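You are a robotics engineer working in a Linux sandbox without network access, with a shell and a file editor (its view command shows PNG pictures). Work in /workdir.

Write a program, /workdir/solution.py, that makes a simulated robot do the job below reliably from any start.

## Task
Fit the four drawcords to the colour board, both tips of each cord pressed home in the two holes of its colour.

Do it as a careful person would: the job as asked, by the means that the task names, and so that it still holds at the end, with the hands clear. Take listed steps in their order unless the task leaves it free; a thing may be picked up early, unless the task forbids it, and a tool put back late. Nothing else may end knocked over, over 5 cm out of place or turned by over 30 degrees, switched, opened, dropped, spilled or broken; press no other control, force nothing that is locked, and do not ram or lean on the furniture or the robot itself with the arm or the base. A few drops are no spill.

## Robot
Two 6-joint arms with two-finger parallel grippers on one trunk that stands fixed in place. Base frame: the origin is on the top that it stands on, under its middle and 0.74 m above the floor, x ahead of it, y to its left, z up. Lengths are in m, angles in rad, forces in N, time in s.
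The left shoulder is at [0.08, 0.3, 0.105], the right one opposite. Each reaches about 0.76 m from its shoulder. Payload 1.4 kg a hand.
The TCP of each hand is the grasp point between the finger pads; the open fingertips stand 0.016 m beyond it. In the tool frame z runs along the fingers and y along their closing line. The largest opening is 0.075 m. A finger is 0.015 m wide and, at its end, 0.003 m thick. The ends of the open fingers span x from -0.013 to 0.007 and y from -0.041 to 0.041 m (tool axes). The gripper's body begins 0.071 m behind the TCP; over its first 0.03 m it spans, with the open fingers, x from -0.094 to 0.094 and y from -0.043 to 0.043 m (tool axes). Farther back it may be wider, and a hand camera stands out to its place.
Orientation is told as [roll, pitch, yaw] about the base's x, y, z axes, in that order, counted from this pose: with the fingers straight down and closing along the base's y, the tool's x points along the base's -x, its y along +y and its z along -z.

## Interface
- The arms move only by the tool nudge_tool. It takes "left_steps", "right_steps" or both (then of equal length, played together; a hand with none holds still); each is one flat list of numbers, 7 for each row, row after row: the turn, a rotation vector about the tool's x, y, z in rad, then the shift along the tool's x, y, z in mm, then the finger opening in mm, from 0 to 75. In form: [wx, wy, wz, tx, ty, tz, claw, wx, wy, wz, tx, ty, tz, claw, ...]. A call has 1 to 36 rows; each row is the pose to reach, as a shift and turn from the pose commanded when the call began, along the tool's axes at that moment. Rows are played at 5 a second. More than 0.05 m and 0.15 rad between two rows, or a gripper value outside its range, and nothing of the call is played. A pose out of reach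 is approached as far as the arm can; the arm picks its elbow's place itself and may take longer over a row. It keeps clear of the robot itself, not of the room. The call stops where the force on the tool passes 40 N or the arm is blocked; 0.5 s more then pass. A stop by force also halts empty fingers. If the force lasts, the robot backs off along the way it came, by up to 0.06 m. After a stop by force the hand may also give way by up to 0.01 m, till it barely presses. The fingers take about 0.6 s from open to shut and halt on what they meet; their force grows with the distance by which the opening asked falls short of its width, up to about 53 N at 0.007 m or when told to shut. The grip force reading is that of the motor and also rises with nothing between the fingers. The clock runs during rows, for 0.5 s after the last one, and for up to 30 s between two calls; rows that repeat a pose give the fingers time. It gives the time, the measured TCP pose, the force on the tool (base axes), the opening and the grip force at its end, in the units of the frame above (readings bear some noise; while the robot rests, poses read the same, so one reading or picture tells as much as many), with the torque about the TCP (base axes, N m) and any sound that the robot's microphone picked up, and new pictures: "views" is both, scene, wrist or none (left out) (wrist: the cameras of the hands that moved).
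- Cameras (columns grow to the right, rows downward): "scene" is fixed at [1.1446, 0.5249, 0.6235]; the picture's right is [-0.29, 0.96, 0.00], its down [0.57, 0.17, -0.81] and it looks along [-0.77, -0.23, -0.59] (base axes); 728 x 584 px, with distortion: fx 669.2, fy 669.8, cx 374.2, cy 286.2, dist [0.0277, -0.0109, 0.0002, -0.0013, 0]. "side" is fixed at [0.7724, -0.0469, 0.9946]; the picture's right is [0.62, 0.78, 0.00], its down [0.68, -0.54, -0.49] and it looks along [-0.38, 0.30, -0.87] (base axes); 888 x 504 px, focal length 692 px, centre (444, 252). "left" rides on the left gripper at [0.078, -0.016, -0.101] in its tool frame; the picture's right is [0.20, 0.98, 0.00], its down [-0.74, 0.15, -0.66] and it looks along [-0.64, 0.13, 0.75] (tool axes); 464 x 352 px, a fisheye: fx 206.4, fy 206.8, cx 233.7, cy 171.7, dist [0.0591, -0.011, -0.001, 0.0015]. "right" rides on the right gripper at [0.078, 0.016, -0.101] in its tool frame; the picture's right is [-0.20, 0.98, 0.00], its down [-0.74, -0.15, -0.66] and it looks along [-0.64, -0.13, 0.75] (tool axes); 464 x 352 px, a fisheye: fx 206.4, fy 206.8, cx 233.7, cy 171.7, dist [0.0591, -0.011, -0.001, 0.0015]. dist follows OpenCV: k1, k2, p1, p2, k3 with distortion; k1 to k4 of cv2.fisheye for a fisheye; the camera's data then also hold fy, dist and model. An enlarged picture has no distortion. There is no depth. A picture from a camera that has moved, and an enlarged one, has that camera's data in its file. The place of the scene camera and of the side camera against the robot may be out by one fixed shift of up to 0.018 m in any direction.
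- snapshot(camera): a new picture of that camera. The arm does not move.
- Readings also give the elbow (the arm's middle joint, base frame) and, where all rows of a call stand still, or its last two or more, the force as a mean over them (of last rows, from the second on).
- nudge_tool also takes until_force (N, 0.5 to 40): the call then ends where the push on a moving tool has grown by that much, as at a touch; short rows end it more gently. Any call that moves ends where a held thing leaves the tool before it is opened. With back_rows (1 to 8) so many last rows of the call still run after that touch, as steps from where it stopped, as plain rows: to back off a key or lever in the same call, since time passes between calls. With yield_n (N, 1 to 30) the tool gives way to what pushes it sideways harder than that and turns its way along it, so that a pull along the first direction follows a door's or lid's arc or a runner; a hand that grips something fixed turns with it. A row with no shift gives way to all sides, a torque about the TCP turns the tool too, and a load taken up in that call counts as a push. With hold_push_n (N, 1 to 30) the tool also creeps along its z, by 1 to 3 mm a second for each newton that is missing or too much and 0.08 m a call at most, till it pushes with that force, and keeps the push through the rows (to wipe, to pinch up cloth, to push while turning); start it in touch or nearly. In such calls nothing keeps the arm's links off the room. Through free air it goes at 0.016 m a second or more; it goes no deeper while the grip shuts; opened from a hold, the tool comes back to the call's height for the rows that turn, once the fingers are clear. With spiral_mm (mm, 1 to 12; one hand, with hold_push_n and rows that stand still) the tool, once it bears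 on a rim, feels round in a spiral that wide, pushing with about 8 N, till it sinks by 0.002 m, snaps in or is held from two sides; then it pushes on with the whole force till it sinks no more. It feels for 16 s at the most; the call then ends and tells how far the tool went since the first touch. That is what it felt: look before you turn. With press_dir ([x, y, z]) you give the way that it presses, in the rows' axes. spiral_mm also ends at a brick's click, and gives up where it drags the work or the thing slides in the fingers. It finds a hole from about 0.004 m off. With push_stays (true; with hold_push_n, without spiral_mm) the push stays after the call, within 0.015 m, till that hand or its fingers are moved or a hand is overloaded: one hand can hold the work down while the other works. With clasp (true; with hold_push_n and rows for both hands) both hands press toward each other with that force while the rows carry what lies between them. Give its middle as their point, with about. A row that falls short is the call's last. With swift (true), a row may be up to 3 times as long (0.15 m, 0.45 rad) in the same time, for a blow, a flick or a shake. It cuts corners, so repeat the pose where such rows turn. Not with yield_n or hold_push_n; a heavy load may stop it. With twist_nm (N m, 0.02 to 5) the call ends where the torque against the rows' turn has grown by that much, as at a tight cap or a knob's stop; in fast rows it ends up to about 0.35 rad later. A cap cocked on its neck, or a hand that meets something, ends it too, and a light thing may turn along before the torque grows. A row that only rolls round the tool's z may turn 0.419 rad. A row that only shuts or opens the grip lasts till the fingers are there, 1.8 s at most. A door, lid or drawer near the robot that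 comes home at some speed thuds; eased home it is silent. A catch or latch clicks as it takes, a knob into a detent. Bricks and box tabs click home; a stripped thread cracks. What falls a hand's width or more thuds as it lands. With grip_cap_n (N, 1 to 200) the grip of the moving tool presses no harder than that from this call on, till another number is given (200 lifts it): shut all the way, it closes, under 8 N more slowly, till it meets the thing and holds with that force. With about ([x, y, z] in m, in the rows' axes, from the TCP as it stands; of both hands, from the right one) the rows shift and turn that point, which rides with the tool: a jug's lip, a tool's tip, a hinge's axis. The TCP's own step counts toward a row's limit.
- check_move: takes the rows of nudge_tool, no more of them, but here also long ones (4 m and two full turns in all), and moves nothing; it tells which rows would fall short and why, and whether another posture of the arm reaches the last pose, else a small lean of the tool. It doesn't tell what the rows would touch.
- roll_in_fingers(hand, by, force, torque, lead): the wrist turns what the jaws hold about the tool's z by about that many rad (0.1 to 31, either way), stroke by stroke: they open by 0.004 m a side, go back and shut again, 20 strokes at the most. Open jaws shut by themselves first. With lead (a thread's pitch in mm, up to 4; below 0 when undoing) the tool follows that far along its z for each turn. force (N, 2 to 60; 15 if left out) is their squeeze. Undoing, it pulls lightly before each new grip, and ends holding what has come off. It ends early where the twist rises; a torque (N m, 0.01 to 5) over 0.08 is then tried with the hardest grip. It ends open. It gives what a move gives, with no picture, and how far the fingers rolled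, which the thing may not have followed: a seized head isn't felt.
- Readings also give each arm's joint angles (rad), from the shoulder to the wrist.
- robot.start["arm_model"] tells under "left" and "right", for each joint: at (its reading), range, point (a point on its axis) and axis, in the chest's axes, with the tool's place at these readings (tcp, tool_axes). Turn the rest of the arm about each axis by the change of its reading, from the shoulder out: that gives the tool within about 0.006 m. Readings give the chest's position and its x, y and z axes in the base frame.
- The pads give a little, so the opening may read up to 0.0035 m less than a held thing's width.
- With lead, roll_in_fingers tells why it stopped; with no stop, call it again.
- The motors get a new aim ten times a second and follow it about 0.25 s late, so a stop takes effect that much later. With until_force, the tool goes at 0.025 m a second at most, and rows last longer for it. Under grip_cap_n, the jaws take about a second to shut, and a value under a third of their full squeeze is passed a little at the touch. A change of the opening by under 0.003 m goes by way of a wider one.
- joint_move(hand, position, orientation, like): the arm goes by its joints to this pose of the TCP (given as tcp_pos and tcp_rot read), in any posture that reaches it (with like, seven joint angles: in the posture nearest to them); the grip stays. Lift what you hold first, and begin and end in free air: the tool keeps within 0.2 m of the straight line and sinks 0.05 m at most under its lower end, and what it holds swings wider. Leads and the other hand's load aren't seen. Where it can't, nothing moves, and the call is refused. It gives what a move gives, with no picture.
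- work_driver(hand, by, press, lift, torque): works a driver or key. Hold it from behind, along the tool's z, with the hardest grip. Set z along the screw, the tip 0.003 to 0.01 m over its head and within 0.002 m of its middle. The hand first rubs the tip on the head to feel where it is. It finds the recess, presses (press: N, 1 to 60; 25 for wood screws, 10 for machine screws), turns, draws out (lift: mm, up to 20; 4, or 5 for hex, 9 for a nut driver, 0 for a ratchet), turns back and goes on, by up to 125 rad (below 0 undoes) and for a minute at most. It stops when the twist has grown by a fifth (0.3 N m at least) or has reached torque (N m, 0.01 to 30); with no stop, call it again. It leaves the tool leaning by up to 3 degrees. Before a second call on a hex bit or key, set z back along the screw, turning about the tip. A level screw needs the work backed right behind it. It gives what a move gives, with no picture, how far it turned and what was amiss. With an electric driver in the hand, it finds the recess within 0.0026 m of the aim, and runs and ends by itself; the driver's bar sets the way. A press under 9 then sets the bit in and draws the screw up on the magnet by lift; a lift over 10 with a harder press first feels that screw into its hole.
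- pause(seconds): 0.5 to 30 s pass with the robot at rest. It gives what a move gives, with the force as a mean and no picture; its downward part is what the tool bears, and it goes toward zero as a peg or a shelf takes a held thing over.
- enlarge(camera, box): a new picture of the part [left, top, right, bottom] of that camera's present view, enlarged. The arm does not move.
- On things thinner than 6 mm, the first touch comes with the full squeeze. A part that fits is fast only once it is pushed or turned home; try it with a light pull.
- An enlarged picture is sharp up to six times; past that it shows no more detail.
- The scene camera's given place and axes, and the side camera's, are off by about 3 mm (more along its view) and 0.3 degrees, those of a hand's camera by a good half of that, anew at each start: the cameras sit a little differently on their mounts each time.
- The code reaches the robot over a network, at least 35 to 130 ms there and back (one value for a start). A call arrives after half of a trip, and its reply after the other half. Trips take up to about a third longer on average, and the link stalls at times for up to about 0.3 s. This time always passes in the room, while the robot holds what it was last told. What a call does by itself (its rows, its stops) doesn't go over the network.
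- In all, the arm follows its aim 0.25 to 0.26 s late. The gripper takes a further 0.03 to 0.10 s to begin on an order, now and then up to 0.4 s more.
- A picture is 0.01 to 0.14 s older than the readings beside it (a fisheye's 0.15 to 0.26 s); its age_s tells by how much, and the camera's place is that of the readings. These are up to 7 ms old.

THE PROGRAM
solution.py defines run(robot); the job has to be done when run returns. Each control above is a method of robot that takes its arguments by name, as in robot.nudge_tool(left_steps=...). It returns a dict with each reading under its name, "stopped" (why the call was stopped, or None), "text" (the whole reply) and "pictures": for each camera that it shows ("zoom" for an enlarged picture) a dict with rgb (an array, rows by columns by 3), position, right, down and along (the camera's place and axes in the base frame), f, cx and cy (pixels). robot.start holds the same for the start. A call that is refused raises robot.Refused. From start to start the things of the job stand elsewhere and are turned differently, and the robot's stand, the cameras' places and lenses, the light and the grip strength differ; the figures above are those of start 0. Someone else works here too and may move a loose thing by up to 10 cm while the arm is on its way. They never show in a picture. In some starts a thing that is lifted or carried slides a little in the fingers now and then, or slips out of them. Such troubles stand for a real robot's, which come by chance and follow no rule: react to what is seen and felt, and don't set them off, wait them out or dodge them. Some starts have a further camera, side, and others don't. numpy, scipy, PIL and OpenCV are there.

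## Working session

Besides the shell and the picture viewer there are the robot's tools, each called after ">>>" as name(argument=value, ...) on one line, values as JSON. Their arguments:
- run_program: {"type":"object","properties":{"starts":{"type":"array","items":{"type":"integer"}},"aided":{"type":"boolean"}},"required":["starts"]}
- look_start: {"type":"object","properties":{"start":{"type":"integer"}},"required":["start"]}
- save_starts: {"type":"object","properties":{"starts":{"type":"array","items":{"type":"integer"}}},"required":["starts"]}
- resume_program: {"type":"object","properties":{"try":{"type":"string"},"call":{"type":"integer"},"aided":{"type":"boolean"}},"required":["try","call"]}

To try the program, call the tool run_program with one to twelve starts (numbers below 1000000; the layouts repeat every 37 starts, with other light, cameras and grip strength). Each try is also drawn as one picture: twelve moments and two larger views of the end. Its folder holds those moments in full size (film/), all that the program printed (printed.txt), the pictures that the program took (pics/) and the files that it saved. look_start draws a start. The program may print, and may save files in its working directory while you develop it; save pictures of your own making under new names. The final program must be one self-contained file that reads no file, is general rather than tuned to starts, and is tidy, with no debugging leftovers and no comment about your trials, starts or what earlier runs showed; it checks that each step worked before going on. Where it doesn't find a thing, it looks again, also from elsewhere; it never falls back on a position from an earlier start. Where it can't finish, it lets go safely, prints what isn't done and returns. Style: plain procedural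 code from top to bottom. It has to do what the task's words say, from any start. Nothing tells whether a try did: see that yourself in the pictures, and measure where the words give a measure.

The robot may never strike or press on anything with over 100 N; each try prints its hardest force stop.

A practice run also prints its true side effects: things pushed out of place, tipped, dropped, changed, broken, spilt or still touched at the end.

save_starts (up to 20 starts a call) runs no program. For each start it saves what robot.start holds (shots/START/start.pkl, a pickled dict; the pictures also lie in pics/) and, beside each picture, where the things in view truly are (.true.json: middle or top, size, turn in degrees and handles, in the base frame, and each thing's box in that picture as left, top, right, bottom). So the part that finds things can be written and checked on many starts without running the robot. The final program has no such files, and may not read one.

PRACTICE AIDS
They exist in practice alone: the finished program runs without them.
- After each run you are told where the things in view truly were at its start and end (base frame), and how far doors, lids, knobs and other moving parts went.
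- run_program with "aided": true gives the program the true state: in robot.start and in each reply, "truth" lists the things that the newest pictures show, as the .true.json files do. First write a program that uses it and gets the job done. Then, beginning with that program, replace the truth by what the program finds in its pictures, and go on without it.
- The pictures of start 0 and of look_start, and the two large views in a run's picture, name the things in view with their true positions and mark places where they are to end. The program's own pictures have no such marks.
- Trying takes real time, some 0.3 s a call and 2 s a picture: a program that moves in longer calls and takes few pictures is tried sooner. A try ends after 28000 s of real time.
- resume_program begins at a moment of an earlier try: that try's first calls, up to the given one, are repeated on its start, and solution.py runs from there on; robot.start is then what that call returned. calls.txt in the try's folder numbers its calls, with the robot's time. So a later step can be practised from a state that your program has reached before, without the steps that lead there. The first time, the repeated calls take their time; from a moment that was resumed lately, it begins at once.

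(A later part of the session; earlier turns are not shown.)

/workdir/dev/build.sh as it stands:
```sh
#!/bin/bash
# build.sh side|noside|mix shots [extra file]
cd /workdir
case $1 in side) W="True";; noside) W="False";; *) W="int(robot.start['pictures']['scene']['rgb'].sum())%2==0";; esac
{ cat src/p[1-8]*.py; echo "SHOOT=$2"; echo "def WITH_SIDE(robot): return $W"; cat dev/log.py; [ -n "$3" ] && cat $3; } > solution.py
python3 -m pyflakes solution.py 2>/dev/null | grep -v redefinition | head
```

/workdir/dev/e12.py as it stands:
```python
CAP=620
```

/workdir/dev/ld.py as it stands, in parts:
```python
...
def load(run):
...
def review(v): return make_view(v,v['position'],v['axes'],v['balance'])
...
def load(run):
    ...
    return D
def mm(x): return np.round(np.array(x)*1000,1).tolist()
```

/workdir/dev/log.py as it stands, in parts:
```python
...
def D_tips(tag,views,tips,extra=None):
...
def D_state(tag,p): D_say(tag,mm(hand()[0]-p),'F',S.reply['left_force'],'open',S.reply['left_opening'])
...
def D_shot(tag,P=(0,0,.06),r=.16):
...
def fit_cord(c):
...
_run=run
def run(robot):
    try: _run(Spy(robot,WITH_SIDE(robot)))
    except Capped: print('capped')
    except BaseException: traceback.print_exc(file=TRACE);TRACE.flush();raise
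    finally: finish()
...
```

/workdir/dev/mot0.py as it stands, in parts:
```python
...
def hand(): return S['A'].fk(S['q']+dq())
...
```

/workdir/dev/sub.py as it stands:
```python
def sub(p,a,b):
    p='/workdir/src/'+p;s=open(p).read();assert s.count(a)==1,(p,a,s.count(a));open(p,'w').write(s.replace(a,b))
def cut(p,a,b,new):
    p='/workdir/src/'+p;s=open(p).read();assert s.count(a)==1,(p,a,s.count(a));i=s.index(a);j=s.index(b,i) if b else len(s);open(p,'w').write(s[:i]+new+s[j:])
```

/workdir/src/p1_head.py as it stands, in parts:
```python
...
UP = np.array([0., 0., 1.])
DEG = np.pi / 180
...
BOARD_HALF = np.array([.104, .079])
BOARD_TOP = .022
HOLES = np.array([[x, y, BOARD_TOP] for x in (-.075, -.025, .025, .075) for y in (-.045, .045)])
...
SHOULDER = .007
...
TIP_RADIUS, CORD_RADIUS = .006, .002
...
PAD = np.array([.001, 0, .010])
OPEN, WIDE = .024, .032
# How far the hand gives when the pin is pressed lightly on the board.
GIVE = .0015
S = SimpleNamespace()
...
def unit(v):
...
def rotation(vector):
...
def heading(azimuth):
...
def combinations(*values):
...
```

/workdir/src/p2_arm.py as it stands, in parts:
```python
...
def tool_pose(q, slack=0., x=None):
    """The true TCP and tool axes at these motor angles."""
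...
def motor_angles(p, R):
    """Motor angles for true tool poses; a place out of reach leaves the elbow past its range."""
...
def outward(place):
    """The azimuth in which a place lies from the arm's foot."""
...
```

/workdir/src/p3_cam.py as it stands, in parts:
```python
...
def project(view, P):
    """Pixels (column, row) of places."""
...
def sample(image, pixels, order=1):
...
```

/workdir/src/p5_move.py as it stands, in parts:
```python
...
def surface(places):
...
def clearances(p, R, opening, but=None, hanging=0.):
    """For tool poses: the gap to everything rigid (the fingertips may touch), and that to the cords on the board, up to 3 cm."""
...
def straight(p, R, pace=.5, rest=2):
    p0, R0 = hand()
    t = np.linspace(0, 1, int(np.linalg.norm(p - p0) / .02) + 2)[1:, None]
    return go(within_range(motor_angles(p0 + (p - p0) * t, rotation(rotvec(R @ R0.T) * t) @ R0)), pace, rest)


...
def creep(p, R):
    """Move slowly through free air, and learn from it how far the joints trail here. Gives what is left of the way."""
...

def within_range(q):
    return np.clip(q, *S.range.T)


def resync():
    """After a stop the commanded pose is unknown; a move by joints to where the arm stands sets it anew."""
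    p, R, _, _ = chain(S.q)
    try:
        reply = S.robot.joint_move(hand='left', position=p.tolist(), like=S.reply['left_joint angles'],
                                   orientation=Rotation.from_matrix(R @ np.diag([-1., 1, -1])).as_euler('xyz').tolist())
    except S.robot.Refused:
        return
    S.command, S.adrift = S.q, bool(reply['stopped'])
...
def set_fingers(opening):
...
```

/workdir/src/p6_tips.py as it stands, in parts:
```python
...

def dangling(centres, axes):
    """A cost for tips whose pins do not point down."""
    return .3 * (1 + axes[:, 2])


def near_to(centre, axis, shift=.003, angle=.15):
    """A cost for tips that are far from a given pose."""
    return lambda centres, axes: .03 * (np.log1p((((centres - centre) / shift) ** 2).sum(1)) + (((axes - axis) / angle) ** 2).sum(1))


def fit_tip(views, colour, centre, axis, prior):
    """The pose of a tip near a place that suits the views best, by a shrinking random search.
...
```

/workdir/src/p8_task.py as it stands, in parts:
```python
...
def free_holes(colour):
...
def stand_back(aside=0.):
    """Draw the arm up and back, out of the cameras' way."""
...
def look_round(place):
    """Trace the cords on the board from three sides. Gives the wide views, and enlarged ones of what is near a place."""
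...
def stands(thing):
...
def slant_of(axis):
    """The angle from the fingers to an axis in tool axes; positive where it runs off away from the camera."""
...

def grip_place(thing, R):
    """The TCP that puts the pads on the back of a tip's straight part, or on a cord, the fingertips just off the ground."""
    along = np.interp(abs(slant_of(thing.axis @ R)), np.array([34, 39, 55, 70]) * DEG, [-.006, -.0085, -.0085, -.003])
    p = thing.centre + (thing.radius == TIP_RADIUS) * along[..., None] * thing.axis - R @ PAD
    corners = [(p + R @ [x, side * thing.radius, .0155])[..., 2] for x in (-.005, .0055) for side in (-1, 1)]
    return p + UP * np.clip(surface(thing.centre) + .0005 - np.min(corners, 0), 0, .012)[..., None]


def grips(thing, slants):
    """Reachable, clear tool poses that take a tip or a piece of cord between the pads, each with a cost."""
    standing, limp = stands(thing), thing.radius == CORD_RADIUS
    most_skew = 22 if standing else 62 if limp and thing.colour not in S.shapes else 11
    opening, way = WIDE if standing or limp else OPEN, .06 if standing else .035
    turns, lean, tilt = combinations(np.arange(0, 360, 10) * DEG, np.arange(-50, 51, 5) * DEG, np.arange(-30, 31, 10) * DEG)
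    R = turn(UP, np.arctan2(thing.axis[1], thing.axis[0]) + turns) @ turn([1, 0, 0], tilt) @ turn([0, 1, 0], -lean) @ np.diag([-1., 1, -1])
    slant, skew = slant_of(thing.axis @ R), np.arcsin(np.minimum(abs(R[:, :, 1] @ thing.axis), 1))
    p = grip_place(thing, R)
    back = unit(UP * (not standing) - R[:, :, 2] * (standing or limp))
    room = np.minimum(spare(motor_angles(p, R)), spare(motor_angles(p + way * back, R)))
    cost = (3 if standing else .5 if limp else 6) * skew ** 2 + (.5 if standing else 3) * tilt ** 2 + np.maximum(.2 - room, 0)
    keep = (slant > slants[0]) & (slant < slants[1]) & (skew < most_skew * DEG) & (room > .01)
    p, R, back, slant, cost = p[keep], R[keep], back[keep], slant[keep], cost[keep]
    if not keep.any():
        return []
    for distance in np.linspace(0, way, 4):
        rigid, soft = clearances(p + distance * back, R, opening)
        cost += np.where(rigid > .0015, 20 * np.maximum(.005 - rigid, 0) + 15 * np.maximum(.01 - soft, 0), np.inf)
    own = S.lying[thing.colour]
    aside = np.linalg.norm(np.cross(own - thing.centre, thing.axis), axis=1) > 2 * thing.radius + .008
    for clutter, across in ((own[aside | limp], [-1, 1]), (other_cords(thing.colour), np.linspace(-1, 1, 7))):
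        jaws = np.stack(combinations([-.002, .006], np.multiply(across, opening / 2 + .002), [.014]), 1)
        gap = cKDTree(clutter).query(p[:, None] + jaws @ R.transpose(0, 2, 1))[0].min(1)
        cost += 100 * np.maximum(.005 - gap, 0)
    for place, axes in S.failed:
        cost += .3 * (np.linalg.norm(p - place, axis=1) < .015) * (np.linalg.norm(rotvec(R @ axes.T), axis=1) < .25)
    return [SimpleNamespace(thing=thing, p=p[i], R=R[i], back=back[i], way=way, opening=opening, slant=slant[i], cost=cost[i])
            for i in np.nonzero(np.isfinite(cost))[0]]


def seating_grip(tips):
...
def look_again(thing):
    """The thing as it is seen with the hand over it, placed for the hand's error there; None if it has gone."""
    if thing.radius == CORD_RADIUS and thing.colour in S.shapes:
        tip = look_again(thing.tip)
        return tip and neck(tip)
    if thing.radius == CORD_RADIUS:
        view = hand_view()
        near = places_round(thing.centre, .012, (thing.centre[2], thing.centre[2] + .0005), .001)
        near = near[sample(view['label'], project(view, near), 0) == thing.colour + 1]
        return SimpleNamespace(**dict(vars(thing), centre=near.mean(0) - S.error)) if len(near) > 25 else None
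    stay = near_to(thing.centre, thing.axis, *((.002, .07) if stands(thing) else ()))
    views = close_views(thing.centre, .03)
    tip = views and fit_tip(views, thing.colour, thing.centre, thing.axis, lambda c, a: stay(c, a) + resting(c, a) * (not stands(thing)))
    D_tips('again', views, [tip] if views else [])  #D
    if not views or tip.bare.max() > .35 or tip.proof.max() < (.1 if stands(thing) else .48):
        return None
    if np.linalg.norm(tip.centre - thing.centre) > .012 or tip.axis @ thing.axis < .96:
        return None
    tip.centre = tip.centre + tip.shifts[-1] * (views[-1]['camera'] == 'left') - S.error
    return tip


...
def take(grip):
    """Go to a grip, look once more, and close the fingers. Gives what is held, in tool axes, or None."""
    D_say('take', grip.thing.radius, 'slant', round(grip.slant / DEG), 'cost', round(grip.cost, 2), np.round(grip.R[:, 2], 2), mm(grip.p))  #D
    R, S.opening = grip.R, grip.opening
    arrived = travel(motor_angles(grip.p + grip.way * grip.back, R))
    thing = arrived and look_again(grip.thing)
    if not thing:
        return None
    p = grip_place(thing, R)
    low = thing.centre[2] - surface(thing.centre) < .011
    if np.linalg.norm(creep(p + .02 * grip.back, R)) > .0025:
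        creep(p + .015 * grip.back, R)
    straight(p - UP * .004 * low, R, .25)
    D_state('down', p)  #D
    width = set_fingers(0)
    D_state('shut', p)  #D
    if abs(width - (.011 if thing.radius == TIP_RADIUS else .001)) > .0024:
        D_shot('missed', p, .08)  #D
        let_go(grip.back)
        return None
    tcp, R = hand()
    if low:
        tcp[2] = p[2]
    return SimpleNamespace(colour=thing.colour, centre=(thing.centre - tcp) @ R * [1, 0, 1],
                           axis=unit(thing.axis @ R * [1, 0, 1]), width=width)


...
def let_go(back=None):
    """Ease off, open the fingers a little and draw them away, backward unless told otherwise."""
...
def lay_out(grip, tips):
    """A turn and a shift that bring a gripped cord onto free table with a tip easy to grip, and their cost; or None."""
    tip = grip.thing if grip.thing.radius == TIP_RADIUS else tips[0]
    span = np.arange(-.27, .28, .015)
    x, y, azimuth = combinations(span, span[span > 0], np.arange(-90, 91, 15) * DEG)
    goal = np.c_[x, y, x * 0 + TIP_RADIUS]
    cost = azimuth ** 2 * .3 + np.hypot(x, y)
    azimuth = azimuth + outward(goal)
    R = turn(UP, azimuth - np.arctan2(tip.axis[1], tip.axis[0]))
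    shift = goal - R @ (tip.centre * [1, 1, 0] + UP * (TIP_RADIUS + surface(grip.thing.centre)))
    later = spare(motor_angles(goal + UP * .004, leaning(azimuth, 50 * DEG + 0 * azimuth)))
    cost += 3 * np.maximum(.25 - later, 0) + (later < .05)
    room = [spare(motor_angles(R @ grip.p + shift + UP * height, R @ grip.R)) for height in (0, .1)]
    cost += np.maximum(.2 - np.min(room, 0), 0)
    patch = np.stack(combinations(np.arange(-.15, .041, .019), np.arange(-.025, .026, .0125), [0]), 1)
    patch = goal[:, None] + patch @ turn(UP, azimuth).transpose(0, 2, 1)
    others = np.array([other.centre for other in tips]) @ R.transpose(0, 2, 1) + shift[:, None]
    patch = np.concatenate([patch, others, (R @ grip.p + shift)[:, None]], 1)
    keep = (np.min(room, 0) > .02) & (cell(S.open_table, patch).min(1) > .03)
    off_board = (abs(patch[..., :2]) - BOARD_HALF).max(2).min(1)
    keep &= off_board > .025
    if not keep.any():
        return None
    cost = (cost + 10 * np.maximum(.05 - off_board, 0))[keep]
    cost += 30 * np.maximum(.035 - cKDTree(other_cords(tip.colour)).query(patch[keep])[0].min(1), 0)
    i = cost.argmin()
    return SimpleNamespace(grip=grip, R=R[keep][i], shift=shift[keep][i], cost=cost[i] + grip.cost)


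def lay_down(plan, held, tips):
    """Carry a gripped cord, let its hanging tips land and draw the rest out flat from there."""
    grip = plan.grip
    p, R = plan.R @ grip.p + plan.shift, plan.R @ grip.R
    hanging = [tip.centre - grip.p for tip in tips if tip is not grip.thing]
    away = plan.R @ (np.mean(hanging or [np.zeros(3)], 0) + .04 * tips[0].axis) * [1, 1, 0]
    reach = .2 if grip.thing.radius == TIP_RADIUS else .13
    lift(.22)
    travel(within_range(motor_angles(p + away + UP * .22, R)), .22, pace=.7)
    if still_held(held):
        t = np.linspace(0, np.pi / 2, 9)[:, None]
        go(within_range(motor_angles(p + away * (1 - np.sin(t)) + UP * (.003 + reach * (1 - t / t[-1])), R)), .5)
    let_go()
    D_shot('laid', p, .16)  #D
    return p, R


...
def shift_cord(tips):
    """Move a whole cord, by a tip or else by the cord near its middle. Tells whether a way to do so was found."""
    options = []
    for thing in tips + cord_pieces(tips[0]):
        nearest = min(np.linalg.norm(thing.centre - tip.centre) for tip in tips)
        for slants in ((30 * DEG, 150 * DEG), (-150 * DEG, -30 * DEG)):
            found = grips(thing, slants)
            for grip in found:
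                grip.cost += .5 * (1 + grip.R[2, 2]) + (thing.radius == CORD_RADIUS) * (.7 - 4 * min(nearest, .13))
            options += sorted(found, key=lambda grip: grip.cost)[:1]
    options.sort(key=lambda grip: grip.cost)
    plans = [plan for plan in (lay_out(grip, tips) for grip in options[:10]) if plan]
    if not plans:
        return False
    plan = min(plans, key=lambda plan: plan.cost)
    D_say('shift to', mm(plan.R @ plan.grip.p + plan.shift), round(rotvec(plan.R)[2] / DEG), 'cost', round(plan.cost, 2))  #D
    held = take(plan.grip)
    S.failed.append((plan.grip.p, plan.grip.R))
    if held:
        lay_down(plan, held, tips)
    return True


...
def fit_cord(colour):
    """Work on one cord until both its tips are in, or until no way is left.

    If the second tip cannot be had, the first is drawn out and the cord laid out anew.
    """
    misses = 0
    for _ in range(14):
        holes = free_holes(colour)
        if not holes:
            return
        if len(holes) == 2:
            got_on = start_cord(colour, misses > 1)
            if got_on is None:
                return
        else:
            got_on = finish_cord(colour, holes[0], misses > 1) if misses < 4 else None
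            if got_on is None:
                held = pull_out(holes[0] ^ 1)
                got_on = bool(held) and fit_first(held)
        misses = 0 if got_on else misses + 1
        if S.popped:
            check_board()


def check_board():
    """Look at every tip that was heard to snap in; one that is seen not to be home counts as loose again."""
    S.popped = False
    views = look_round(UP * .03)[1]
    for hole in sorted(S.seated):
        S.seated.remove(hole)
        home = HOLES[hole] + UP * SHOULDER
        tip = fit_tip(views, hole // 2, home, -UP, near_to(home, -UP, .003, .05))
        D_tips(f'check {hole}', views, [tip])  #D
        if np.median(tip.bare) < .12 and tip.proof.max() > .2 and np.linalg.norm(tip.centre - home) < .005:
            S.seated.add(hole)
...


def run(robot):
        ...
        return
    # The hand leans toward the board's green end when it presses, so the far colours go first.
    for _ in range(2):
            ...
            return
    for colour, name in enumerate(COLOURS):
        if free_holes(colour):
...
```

```bash
cd /workdir; cat > dev/r5.py <<'E'
exec(open('/workdir/dev/ld.py').read())
import itertools
rows=[]
for run in ('022_start2','022_start7','022_start11','022_start21','022_start26','022_start0'):
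    D=load(run)
    for (n,tag),g in itertools.groupby(D['views'],lambda v:(v['n'],v['tag'])):
        g=list(g)
        if tag not in('check 0','second'): continue
        views=[review(v) for v in g];seated=set(g[0]['seated'])|({0} if tag=='check 0' else set())
        for hole in range(8):
            if tag=='second' and hole in seated: continue
            S.seated=seated-{hole}
            disc=HOLES[hole]+np.r_[[[0,0,0]],heading(np.arange(8)*np.pi/4)*.0015,heading(np.arange(8)*np.pi/4)*.003]
            vs=[v for v in views if (project(v,HOLES[hole])>20).all() and (project(v,HOLES[hole])<np.array(v['label'].shape[::-1])-20).all()]
            if len(vs)<3: continue
            cov=[(sample(v['label'],project(v,disc),0)==hole//2+1).mean() for v in vs]
            home=HOLES[hole]+UP*SHOULDER
            stay=near_to(home,-UP,.003,.05)
            t=fit_tip(vs,hole//2,home,-UP,lambda c,a:stay(c,a)+200*np.maximum(home[2]-.0005-c[:,2],0))
            print(run[9:],n,hole,int(hole in seated),np.round(cov,2),mm(t.centre-home),t.proof.round(2),t.bare.round(2))
E
python3 dev/r5.py > /tmp/r5.txt; awk '$4==1' /tmp/r5.txt | cut -c1-140; awk '$4==0' /tmp/r5.txt | shuf -n 25 --random-source=/tmp/r5.txt| cut -c1-140
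```

```text
2 378 0 1 [1. 1. 1. 1.] [-0.3, -0.4, -0.4] [0.39 0.36 0.49 0.5 ] [0.   0.01 0.01 0.02]
2 378 1 1 [1.   1.   0.18 1.  ] [0.1, -0.2, 1.1] [0.5  0.4  0.11 0.61] [0.01 0.   0.   0.02]
2 378 2 1 [1. 1. 1. 1.] [0.2, -0.4, 0.2] [0.38 0.46 0.34 0.57] [0. 0. 0. 0.]
2 378 3 1 [1.   0.59 1.   1.  ] [-0.2, -0.2, 0.5] [0.43 0.21 0.4  0.61] [0. 0. 0. 0.]
2 378 4 1 [1. 1. 1. 1.] [0.5, -0.3, -0.5] [0.48 0.47 0.41 0.51] [0.01 0.04 0.   0.04]
2 378 5 1 [1.   0.18 1.   1.  ] [-0.2, -0.5, -0.5] [0.25 0.34 0.4  0.35] [0.   0.01 0.   0.01]
2 378 6 1 [1. 1. 1. 1.] [0.4, -0.3, 0.6] [0.54 0.53 0.46 0.57] [0.   0.   0.   0.02]
2 378 7 1 [1.   0.12 1.   1.  ] [-0.6, -0.8, 0.8] [0.51 0.33 0.41 0.63] [0.01 0.01 0.   0.01]
7 588 0 1 [1. 1. 1. 1.] [-0.6, -0.1, -0.3] [0.39 0.34 0.49 0.52] [0.   0.01 0.01 0.01]
7 588 1 1 [1. 1. 1. 1.] [-0.2, -0.3, -0.5] [0.34 0.38 0.19 0.3 ] [0.   0.   0.   0.01]
7 588 2 1 [1. 1. 1. 1.] [0.0, -0.7, 0.4] [0.36 0.49 0.52 0.56] [0.   0.01 0.   0.01]
7 588 3 1 [1.   1.   0.47 1.  ] [-0.6, -0.4, -0.5] [0.55 0.37 0.25 0.55] [0.   0.   0.   0.01]
7 588 4 1 [1. 1. 1. 1.] [0.2, -0.3, 0.1] [0.51 0.5  0.46 0.49] [0.01 0.02 0.   0.05]
7 588 5 1 [1. 1. 1. 1.] [-0.5, -0.4, -0.4] [0.53 0.5  0.4  0.55] [0.   0.01 0.   0.02]
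7 588 6 1 [1. 1. 1. 1.] [0.1, -0.0, 0.8] [0.59 0.5  0.55 0.59] [0.   0.01 0.   0.01]
7 588 7 1 [1. 1. 1. 1.] [-0.0, -0.5, 0.2] [0.61 0.57 0.37 0.59] [0.   0.   0.   0.01]
11 483 0 1 [1. 1. 1. 1.] [0.0, -0.3, -0.3] [0.39 0.38 0.5  0.25] [0.   0.01 0.01 0.02]
11 483 1 1 [1. 1. 0. 1.] [0.3, -0.0, -0.4] [0.56 0.39 0.   0.49] [0.   0.   0.   0.03]
11 483 3 1 [1. 1. 1. 1.] [-0.2, -0.1, -0.1] [0.58 0.37 0.4  0.51] [0.   0.01 0.   0.01]
11 483 4 1 [1. 1. 1. 1.] [0.9, -0.5, -0.2] [0.51 0.32 0.29 0.37] [0.01 0.01 0.01 0.02]
11 483 5 1 [0.94 0.24 1.   1.  ] [0.1, -0.1, -0.0] [0.54 0.31 0.36 0.48] [0.   0.01 0.   0.02]
11 483 6 1 [1.   0.35 1.   1.  ] [0.6, 0.3, 0.3] [0.59 0.39 0.52 0.47] [0.   0.   0.   0.02]
11 483 7 1 [1.   0.88 1.   1.  ] [-0.1, 0.0, -0.1] [0.42 0.45 0.48 0.47] [0.   0.   0.   0.01]
11 539 0 1 [1.   1.   0.82 0.94] [0.1, -0.1, -0.5] [0.39 0.36 0.23 0.23] [0.   0.01 0.01 0.03]
11 539 1 1 [1. 1. 1. 1.] [0.5, -0.2, -0.3] [0.56 0.4  0.5  0.48] [0.   0.   0.01 0.03]
11 539 2 1 [1. 1. 1. 1.] [-0.2, -0.7, -0.5] [0.36 0.48 0.41 0.5 ] [0.   0.   0.01 0.02]
11 539 3 1 [1. 1. 1. 1.] [0.1, -0.2, -0.1] [0.58 0.35 0.47 0.51] [0.   0.01 0.   0.01]
11 539 4 1 [1. 1. 1. 1.] [1.2, -0.5, -0.1] [0.52 0.34 0.58 0.37] [0.01 0.02 0.01 0.02]
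11 539 5 1 [0.12 0.06 1.   1.  ] [0.3, -0.2, -0.1] [0.37 0.33 0.38 0.49] [0.   0.01 0.   0.01]
11 539 6 1 [1.   0.12 1.   1.  ] [1.1, 0.4, 0.4] [0.6  0.4  0.62 0.47] [0.   0.   0.   0.01]
11 539 7 1 [1.   0.76 1.   1.  ] [0.2, 0.2, 0.1] [0.42 0.4  0.5  0.47] [0.   0.01 0.   0.01]
11 549 0 1 [1.   1.   0.82 0.94] [0.4, 0.0, -0.5] [0.39 0.35 0.24 0.23] [0.   0.01 0.01 0.02]
11 549 1 1 [1. 1. 1. 1.] [0.3, -0.3, -0.5] [0.54 0.39 0.49 0.48] [0.   0.   0.01 0.03]
11 549 2 1 [1. 1. 1. 1.] [-0.1, -0.6, -0.4] [0.36 0.5  0.45 0.49] [0.   0.   0.01 0.02]
11 549 3 1 [1. 1. 1. 1.] [-0.1, 0.0, -0.1] [0.58 0.36 0.46 0.51] [0.   0.01 0.   0.01]
11 549 4 1 [1. 1. 1. 1.] [1.2, -0.5, -0.1] [0.52 0.34 0.57 0.37] [0.02 0.02 0.01 0.02]
11 549 5 1 [0.29 0.12 1.   1.  ] [0.3, -0.0, -0.2] [0.39 0.33 0.39 0.48] [0.   0.01 0.   0.01]
11 549 6 1 [1.   0.06 1.   1.  ] [1.1, 0.3, 0.3] [0.61 0.45 0.62 0.47] [0.   0.   0.   0.02]
11 549 7 1 [1.   0.71 1.   1.  ] [0.3, 0.2, 0.3] [0.46 0.37 0.51 0.47] [0.   0.01 0.   0.01]
21 479 0 1 [1. 1. 1. 1.] [0.0, -0.1, -0.4] [0.39 0.38 0.49 0.51] [0.01 0.01 0.01 0.08]
21 479 1 1 [1. 1. 0. 1.] [0.2, -0.2, -0.3] [0.55 0.39 0.07 0.58] [0.01 0.   0.   0.02]
21 479 2 1 [1. 1. 1. 1.] [-0.7, 0.6, -0.0] [0.35 0.45 0.39 0.6 ] [0.   0.   0.   0.02]
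21 479 3 1 [0.18 1.   1.   0.18] [-0.5, 0.7, -0.3] [0.32 0.37 0.4  0.57] [0.   0.   0.   0.01]
21 479 4 1 [1. 1. 1. 1.] [0.0, -0.6, -0.5] [0.44 0.48 0.5  0.52] [0.01 0.03 0.   0.04]
21 479 5 1 [0.35 0.24 1.   1.  ] [-0.1, -0.3, -0.5] [0.39 0.31 0.38 0.42] [0.01 0.01 0.   0.02]
21 479 6 1 [1. 1. 1. 1.] [-1.0, -0.2, -0.4] [0.38 0.55 0.41 0.39] [0.02 0.01 0.   0.02]
21 479 7 1 [1. 1. 1. 1.] [-0.2, 0.1, -0.1] [0.44 0.49 0.46 0.44] [0.01 0.01 0.   0.01]
26 547 0 1 [1. 1. 1. 1.] [-0.9, 1.4, -0.5] [0.39 0.4  0.56 0.34] [0.   0.   0.05 0.01]
26 547 1 1 [1. 1. 1. 1. 1.] [0.5, -0.9, -0.5] [0.4  0.39 0.39 0.49 0.4 ] [0.01 0.   0.   0.12 0.  ]
26 547 2 1 [1. 1. 1. 1. 1.] [-0.1, 0.2, 0.2] [0.36 0.48 0.55 0.58 0.4 ] [0.01 0.   0.   0.01 0.  ]
26 547 3 1 [1. 1. 1. 1. 1.] [-0.1, 0.4, -0.2] [0.56 0.38 0.37 0.34 0.4 ] [0.   0.   0.   0.02 0.  ]
26 547 4 1 [1. 1. 1. 1. 1.] [-0.2, -0.5, -0.5] [0.52 0.49 0.5  0.52 0.4 ] [0.01 0.03 0.03 0.03 0.  ]
26 547 5 1 [1.   0.06 1.   1.   1.  ] [0.1, -0.2, -0.5] [0.52 0.3  0.5  0.59 0.4 ] [0.   0.01 0.   0.05 0.  ]
26 547 6 1 [1. 1. 1. 1. 1.] [-0.6, -0.1, 0.1] [0.56 0.55 0.62 0.56 0.4 ] [0.   0.   0.   0.01 0.  ]
26 547 7 1 [1. 1. 1. 1. 1.] [-0.1, -1.9, -0.2] [0.57 0.53 0.6  0.51 0.4 ] [0.   0.   0.   0.01 0.  ]
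26 254 1 0 [0.18 0.   0.  ] [0.7, -0.9, -0.5] [-0.16 -0.44  0.38] [0.39 0.6  0.01]
11 70 5 0 [0. 0. 0.] [4.5, 1.0, -0.5] [0.31 0.   0.36] [0.02 0.   0.02]
0 428 3 0 [0. 0. 0.] [5.5, -3.6, -0.5] [ 0.31  0.   -0.07] [0.02 0.   0.34]
21 332 1 0 [0. 0. 0.] [1.4, -6.1, -0.5] [ 0.29  0.   -0.15] [0.04 0.   0.29]
11 483 2 0 [1. 1. 1. 1.] [-0.9, -0.8, -0.3] [0.39 0.48 0.5  0.5 ] [0.   0.   0.   0.02]
0 512 7 0 [0.06 0.18 0.  ] [-2.8, 3.9, -0.5] [ 0.    0.1  -0.32] [0.26 0.2  0.45]
26 375 1 0 [0.   0.06 0.  ] [5.1, -3.5, -0.5] [ 0.   -0.22  0.29] [0.   0.36 0.03]
7 423 1 0 [0. 0. 0. 0.] [-0.1, 1.9, -0.5] [ 0.39  0.32  0.02 -0.24] [0.01 0.05 0.27 0.44]
2 163 3 0 [0. 0. 0.] [-3.1, -6.0, -0.5] [0.29 0.   0.06] [0.   0.   0.23]
26 81 5 0 [0. 0. 0.] [-0.9, -3.7, -0.5] [ 0.   -0.29  0.38] [0.   0.48 0.01]
11 311 1 0 [0. 0. 0.] [4.6, 1.0, -0.5] [0.28 0.   0.19] [0.04 0.   0.12]
0 428 7 0 [0.   0.   0.24 0.  ] [-4.6, 2.6, -0.5] [ 0.31  0.22  0.05 -0.37] [0.01 0.12 0.21 0.48]
2 73 5 0 [0. 0. 0.] [-2.0, -3.8, -0.5] [ 0.35  0.   -0.05] [0.01 0.   0.31]
7 285 3 0 [0. 0. 0.] [-3.7, -5.5, -0.5] [0.28 0.   0.13] [0.   0.   0.18]
11 225 3 0 [0. 0. 0.] [4.5, 1.2, -0.5] [0.31 0.   0.33] [0.02 0.   0.04]
21 240 3 0 [0.   0.   0.06] [5.4, -4.1, -0.5] [ 0.32  0.   -0.13] [0.01 0.   0.3 ]
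26 254 3 0 [0. 0. 0. 0.] [-0.1, -3.9, -0.5] [ 0.35  0.   -0.3   0.37] [0.01 0.   0.49 0.01]
0 512 1 0 [0. 0. 0.] [3.5, -2.7, -0.5] [ 0.27  0.   -0.26] [0.05 0.   0.41]
7 399 1 0 [0.12 0.   0.  ] [0.3, 2.0, -0.5] [ 0.35  0.03 -0.26] [0.03 0.26 0.45]
```

```bash
cd /workdir; cp -r src src_022; cat > /tmp/ed.py <<'E'
exec(open('/workdir/dev/sub.py').read())
# A. nearest reachable pose
sub('p5_move.py','''def within_range(q):
    return np.clip(q, *S.range.T)
''','''def within_range(q):
    return np.clip(q, *S.range.T)


def reaching(p, R):
    """Motor angles for tool poses; where one is out of reach, the fingers are tipped out or in as far as it takes."""
    tips = np.array([0, *np.outer(np.arange(3, 76, 3), [1, -1]).ravel()]) * DEG
    axes = heading(outward(p) + np.pi / 2)[..., None, :] * tips[:, None]
    q = motor_angles(p[..., None, :], rotation(axes.reshape(-1, 3)).reshape(*axes.shape, 3) @ R[..., None, :, :])
    misfit = abs(q - within_range(q))[..., 1:4].sum(-1)
    return within_range(np.take_along_axis(q, misfit.argmin(-1)[..., None, None], -2)[..., 0, :])
''')
import re,glob
for f in glob.glob('/workdir/src/p[5-8]*.py'):
    s=open(f).read();out='';i=0
    while True:
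        j=s.find('within_range(motor_angles(',i)
        if j<0: out+=s[i:];break
        k=j+len('within_range(motor_angles(');d=1;m=k
        while d:
            d+={'(':1,')':-1}.get(s[m],0);m+=1
        assert s[m]==')'
        out+=s[i:j]+'reaching('+s[k:m];i=m+1
    open(f,'w').write(out)
# B. gentle squeeze, D. board edge
cut('p8_task.py',"    p = grip_place(thing, R)\n    low = ","    tcp, R = hand()\n",'''    p = grip_place(thing, R)
    low = fingertip_gap(thing, p, R) < .002
    # Beside the board the fingers come down wide of its edge and close in at the end.
    beside = (p - np.clip(p, [*-BOARD_HALF, -9], [*BOARD_HALF, 9])) * (surface(thing.centre) == 0)
    wide = unit(beside) * .006 * (np.linalg.norm(beside) < .028 and grip.opening == WIDE)
    if np.linalg.norm(creep(p + wide + .02 * grip.back, R)) > .0025:
        creep(p + wide + .015 * grip.back, R)
    if wide.any():
        straight(p + wide, R, .25, 0)
    straight(p - UP * .004 * low, R, .25)
    D_state('down', p)  #D
    if (hand()[0] - p) @ grip.back > .005:
        straight(p + grip.way * grip.back, R, rest=0)
        return None
    if thing.radius == CORD_RADIUS:
        set_fingers(.0065)
    width = set_fingers(0 if thing.radius == TIP_RADIUS else PINCH)
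    D_state('shut', p)  #D
    if abs(width - (.011 if thing.radius == TIP_RADIUS else .003)) > .0024:
        D_shot('missed', p, .08)  #D
        let_go(grip.back)
        return None
''')
sub('p1_head.py',"OPEN, WIDE = .024, .032\n","# Finger openings: round a lying tip, round anything else, and on a cord, which a full squeeze would crush.\nOPEN, WIDE, PINCH = .024, .032, .002\n")
cut('p8_task.py',"def grip_place(thing, R):","def grips(",'''def fingertip_gap(thing, p, R):
    """How far the fingertips, shut on a thing, are above the ground under it."""
    corners = [(p + R @ [x, side * thing.radius, .0155])[..., 2] for x in (-.005, .0055) for side in (-1, 1)]
    return np.min(corners, 0) - surface(thing.centre)


def grip_place(thing, R):
    """The TCP that puts the pads on the back of a tip's straight part, or on a cord, the fingertips just off the ground."""
    along = np.interp(abs(slant_of(thing.axis @ R)), np.array([34, 39, 55, 70]) * DEG, [-.006, -.0085, -.0085, -.003])
    p = thing.centre + (thing.radius == TIP_RADIUS) * along[..., None] * thing.axis - R @ PAD
    return p + UP * np.clip(.0005 - fingertip_gap(thing, p, R), 0, .012)[..., None]


''')
sub('p8_task.py',"    own = S.lying[thing.colour]\n",'''    ends = p[:, None] + np.stack(combinations([-.005, .007], [-opening / 2 - .003, opening / 2 + .003], [.016]), 1) @ R.transpose(0, 2, 1)
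    edge = (abs(ends[..., :2]) - BOARD_HALF).max(2) + np.maximum(ends[..., 2] - BOARD_TOP, 0)
    cost += 50 * np.maximum(.008 - edge.min(1), 0) * (surface(thing.centre) == 0)
    own = S.lying[thing.colour]
''')
# F.
sub('p8_task.py',"(.1 if stands(thing) else .48)","(.1 if stands(thing) else .28)")
# C.
sub('p8_task.py',"reach = .2 if grip.thing.radius == TIP_RADIUS else .13","reach = .21 if grip.thing.radius == TIP_RADIUS else .165")
sub('p8_task.py',"    i = cost.argmin()\n    return SimpleNamespace(grip=grip",'''    for height in (0, .06, .12):
        cost += 15 * np.maximum(.02 - clearances((R @ grip.p + shift)[keep] + UP * height, R[keep] @ grip.R, OPEN)[1], 0)
    i = cost.argmin()
    return SimpleNamespace(grip=grip''')
sub('p8_task.py','''            for grip in found:
                grip.cost += .5''','''            for grip in found:
                rising = clearances(grip.p + UP * np.array([[.06], [.1], [.14]]), np.tile(grip.R, (3, 1, 1)), OPEN)[1]
                grip.cost += 15 * np.maximum(.015 - rising, 0).sum()
                grip.cost += .5''')
# E.
cut('p8_task.py',"def check_board():","def run(robot):",'''def is_home(hole, views):
    """Whether the views show a tip that hides a hole and stands no higher than it does when it has snapped in."""
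    colour, home = hole // 2, HOLES[hole] + UP * SHOULDER
    stay = near_to(home, -UP, .003, .05)
    tip = fit_tip(views, colour, home, -UP, lambda centres, axes: stay(centres, axes) + 200 * np.maximum(home[2] - .0005 - centres[:, 2], 0))
    mouth = HOLES[hole] + np.concatenate([heading(np.arange(8) * np.pi / 4) * radius for radius in (.001, .003)])
    hidden = max((sample(view['label'], project(view, mouth), 0) == colour + 1).mean() for view in views)
    D_tips(f'check {hole} {hidden:.2f}', views, [tip])  #D
    return hidden > .85 and tip.bare.max() < .2 and (abs(tip.centre - home) < [.0035, .0035, .0025]).all()


def check_board():
    """Look at every tip that was heard to snap in; one that is seen not to be home counts as loose again."""
    S.popped = False
    views = look_round(UP * .03)[1]
    for hole in sorted(S.seated):
        S.seated.remove(hole)
        if is_home(hole, views):
            S.seated.add(hole)
    S.shapes = {colour: shape for colour, shape in S.shapes.items() if len(free_holes(colour)) < 2}


''')
cut('p8_task.py',"    # The hand leans toward","    for colour, name in enumerate",'''    turns = [0] * 4
    while True:
        # The hand leans toward the board's green end when it presses, so the far colours go first.
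        waiting = [colour for colour in (3, 2, 1, 0) if free_holes(colour) and turns[colour] < 4]
        if not waiting:
            break
        colour = min(waiting, key=lambda colour: turns[colour] // 2)
        fit_cord(colour)
        check_board()
        turns[colour] += bool(free_holes(colour)) + .25
    stand_back()
    if len(S.seated) == len(HOLES):
        print('Done: all four cords are fitted.')
''')
sub('p8_task.py','''        if S.popped:
            check_board()
''','''        if S.popped:
            return
''')
cut('p6_tips.py',"def dangling(","def near_to(","")
E
python3 /tmp/ed.py; sed -i "s/tag=='check 0'/tag.startswith('check 0')/" dev/log.py; grep -n "reaching(" src/*.py | cut -c1-190
```

```text
src/p5_move.py:148:    return go(reaching(p0 + (p - p0) * t, rotation(rotvec(R @ R0.T) * t) @ R0), pace, rest)
src/p5_move.py:173:def reaching(p, R):
src/p5_move.py:202:        ends = reaching(np.maximum([a, b], [-9, -9, level]), R)
src/p5_move.py:204:        detours = [reaching(np.maximum(corners, [-9, -9, level]), tool_pose(direct)[1]) for corners in routes]
src/p7_start.py:19:    go([reaching(p + UP * .06, turn(R[:, 1], -.3) @ R)], rest=0)
src/p7_start.py:26:        go([reaching(*pose)], rest=4)
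src/p8_task.py:47:    travel(reaching(turn(UP, out) @ [-.13, aside, .23], leaning(out + 3 * aside, 25 * DEG)))
src/p8_task.py:408:    travel(reaching(p + away + UP * .22, R), .22, pace=.7)
src/p8_task.py:411:        go(reaching(p + away * (1 - np.sin(t)) + UP * (.003 + reach * (1 - t / t[-1])), R), .5)
src/p8_task.py:507:    travel(reaching(start, leaning(azimuth, 50 * DEG)), HANGING, pace=.7)
src/p8_task.py:622:    start, goal = hand()[0], reaching(p, R)
```

```bash
cd /workdir; cat > dev/r6.py <<'E'
exec(open('/workdir/dev/ld.py').read())
D=load('022_start0')
L={l['n']:l for l in D['log']}
p,R=tool_pose(L[207]['q'])
for z in (.02,.1,.16,.22,.3):
    q=reaching(np.r_[p[:2],z],R);a,b=tool_pose(q);print(mm(a),b[:,2].round(2),q.round(2))
t=time.time();q=reaching(np.array([p,p+UP*.2]),np.array([R,R]));print(q,time.time()-t)
print(reaching(np.array([p,p+UP*.2]),R))
E
python3 dev/r6.py; python3 dev/r3.py | head -20; echo "CAP=700" > dev/e12.py; dev/build.sh mix 1 dev/e12.py
```

```text
[207.9, 107.7, 20.0] [ 0.42  0.39 -0.82] [-0.4   0.95  0.89  1.09  2.13  0.97]
[207.9, 107.7, 100.0] [ 0.46  0.38 -0.8 ] [-0.4   0.93  0.62  1.33  2.14  0.97]
[207.9, 107.7, 160.0] [ 0.58  0.35 -0.74] [-0.39  0.75  0.75  1.22  2.16  0.96]
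[207.9, 107.7, 220.0] [ 0.69  0.32 -0.65] [-0.39  0.63  0.78  1.15  2.17  0.96]
[207.9, 107.7, 300.0] [ 0.8   0.29 -0.52] [-0.38  0.54  0.72  1.09  2.2   0.94]
[[-0.401   0.9508  0.9014  1.0818  2.133   0.965 ]
 [-0.3872  0.6253  0.8013  1.1383  2.1737  0.9564]] 0.0006527900695800781
[[-0.401   0.9508  0.9014  1.0818  2.133   0.965 ]
 [-0.3872  0.6253  0.8013  1.1383  2.1737  0.9564]]
table 0.9930052757263184
  view 50 59 33 [41.0, -15.9, 122.6] [ 0.2  0.5  1.5  1.1  2.3 -1.8] 0.04
  view -20 -15 31 [-33.5, 133.8, 126.0] [ 0.   0.   2.   1.2  2.1 -1.7] 0.04
  view -95 -40 24 [19.1, 169.4, 142.3] [-0.2  0.   1.9  1.2  2.1 -1.9] 0.11
3 [0.003, 0.058, 0.016] (np.float64(0.26), 25, 0.006, array([ 0.14, -0.4 , -0.91]), 'roll', np.float64(2.01)) None 0.6
3 [0.061, 0.052, 0.013] (np.float64(0.12), 34, 0.006, array([ 0.16,  0.1 , -0.98]), 'roll', np.float64(1.91)) (np.float64(0.29), 44, 0.006, array([ 0.18, -0.07, -0.98]), 'roll', np.float64(1.84)) 0.4
3 [0.044, 0, 0.016] None (np.float64(0.68), 42, 0.002, array([-0.  , -0.42, -0.91]), 'roll', np.float64(1.75)) 0.4
  view 50 56 33 [-14.3, -13.3, 122.6] [ 0.3  0.4  1.7  1.2  2.3 -1.7] 0.13
  view -20 -17 31 [-82.9, 139.3, 126.0] [ 0.2 -0.1  2.1  1.3  2.1 -1.6] 0.12
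  view -95 -81 35 [-2.4, 201.7, 141.7] [-0.5  0.1  1.7  1.5  1.6 -2. ] 0.12
2 [0.003, 0.058, 0.016] (np.float64(0.26), 25, 0.006, array([ 0.14, -0.4 , -0.91]), 'roll', np.float64(2.03)) None 0.2
2 [0.061, 0.052, 0.013] (np.float64(0.28), 35, 0.006, array([-0.01,  0.09, -1.  ]), 'roll', np.float64(1.92)) (np.float64(0.78), -65, 0.006, array([-0.03, -0.42, -0.91]), 'roll', np.float64(-1.39)) 0.3
  view 50 53 33 [-71.0, -9.6, 122.6] [ 0.5  0.3  1.8  1.2  2.3 -1.6] 0.06
  view -20 -20 31 [-131.7, 146.3, 126.0] [ 0.4 -0.2  2.2  1.4  2.1 -1.4] 0.08
  view -95 -84 35 [-48.2, 204.5, 141.7] [-0.4 -0.1  1.9  1.5  1.6 -2. ] 0.07
1 [0.003, 0.058, 0.016] (np.float64(0.28), 23, 0.006, array([ 0.42,  0.15, -0.89]), 'roll', np.float64(-1.68)) (np.float64(1.32), 43, 0.002, array([ 0.66,  0.24, -0.71]), 'roll', np.float64(-2.0)) 0.1
1 [0.061, 0.052, 0.013] (np.float64(0.23), 35, 0.006, array([ 0.01,  0.09, -1.  ]), 'roll', np.float64(1.79)) (np.float64(0.81), -65, 0.006, array([-0.03, -0.42, -0.91]), 'roll', np.float64(-1.34)) 0.7
  view 50 50 33 [-129.4, -4.2, 122.6] [ 0.6  0.2  1.9  1.3  2.3 -1.5] 0.12
  view -20 -15 33 [-155.1, 160.9, 124.5] [ 0.7 -0.1  2.4  1.5  2.3 -1. ] 0.14
  view -95 -91 31 [24.6, 182.2, 176.8] [-0.6  0.2  1.3  1.5  1.4 -0.8] 0.15
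```

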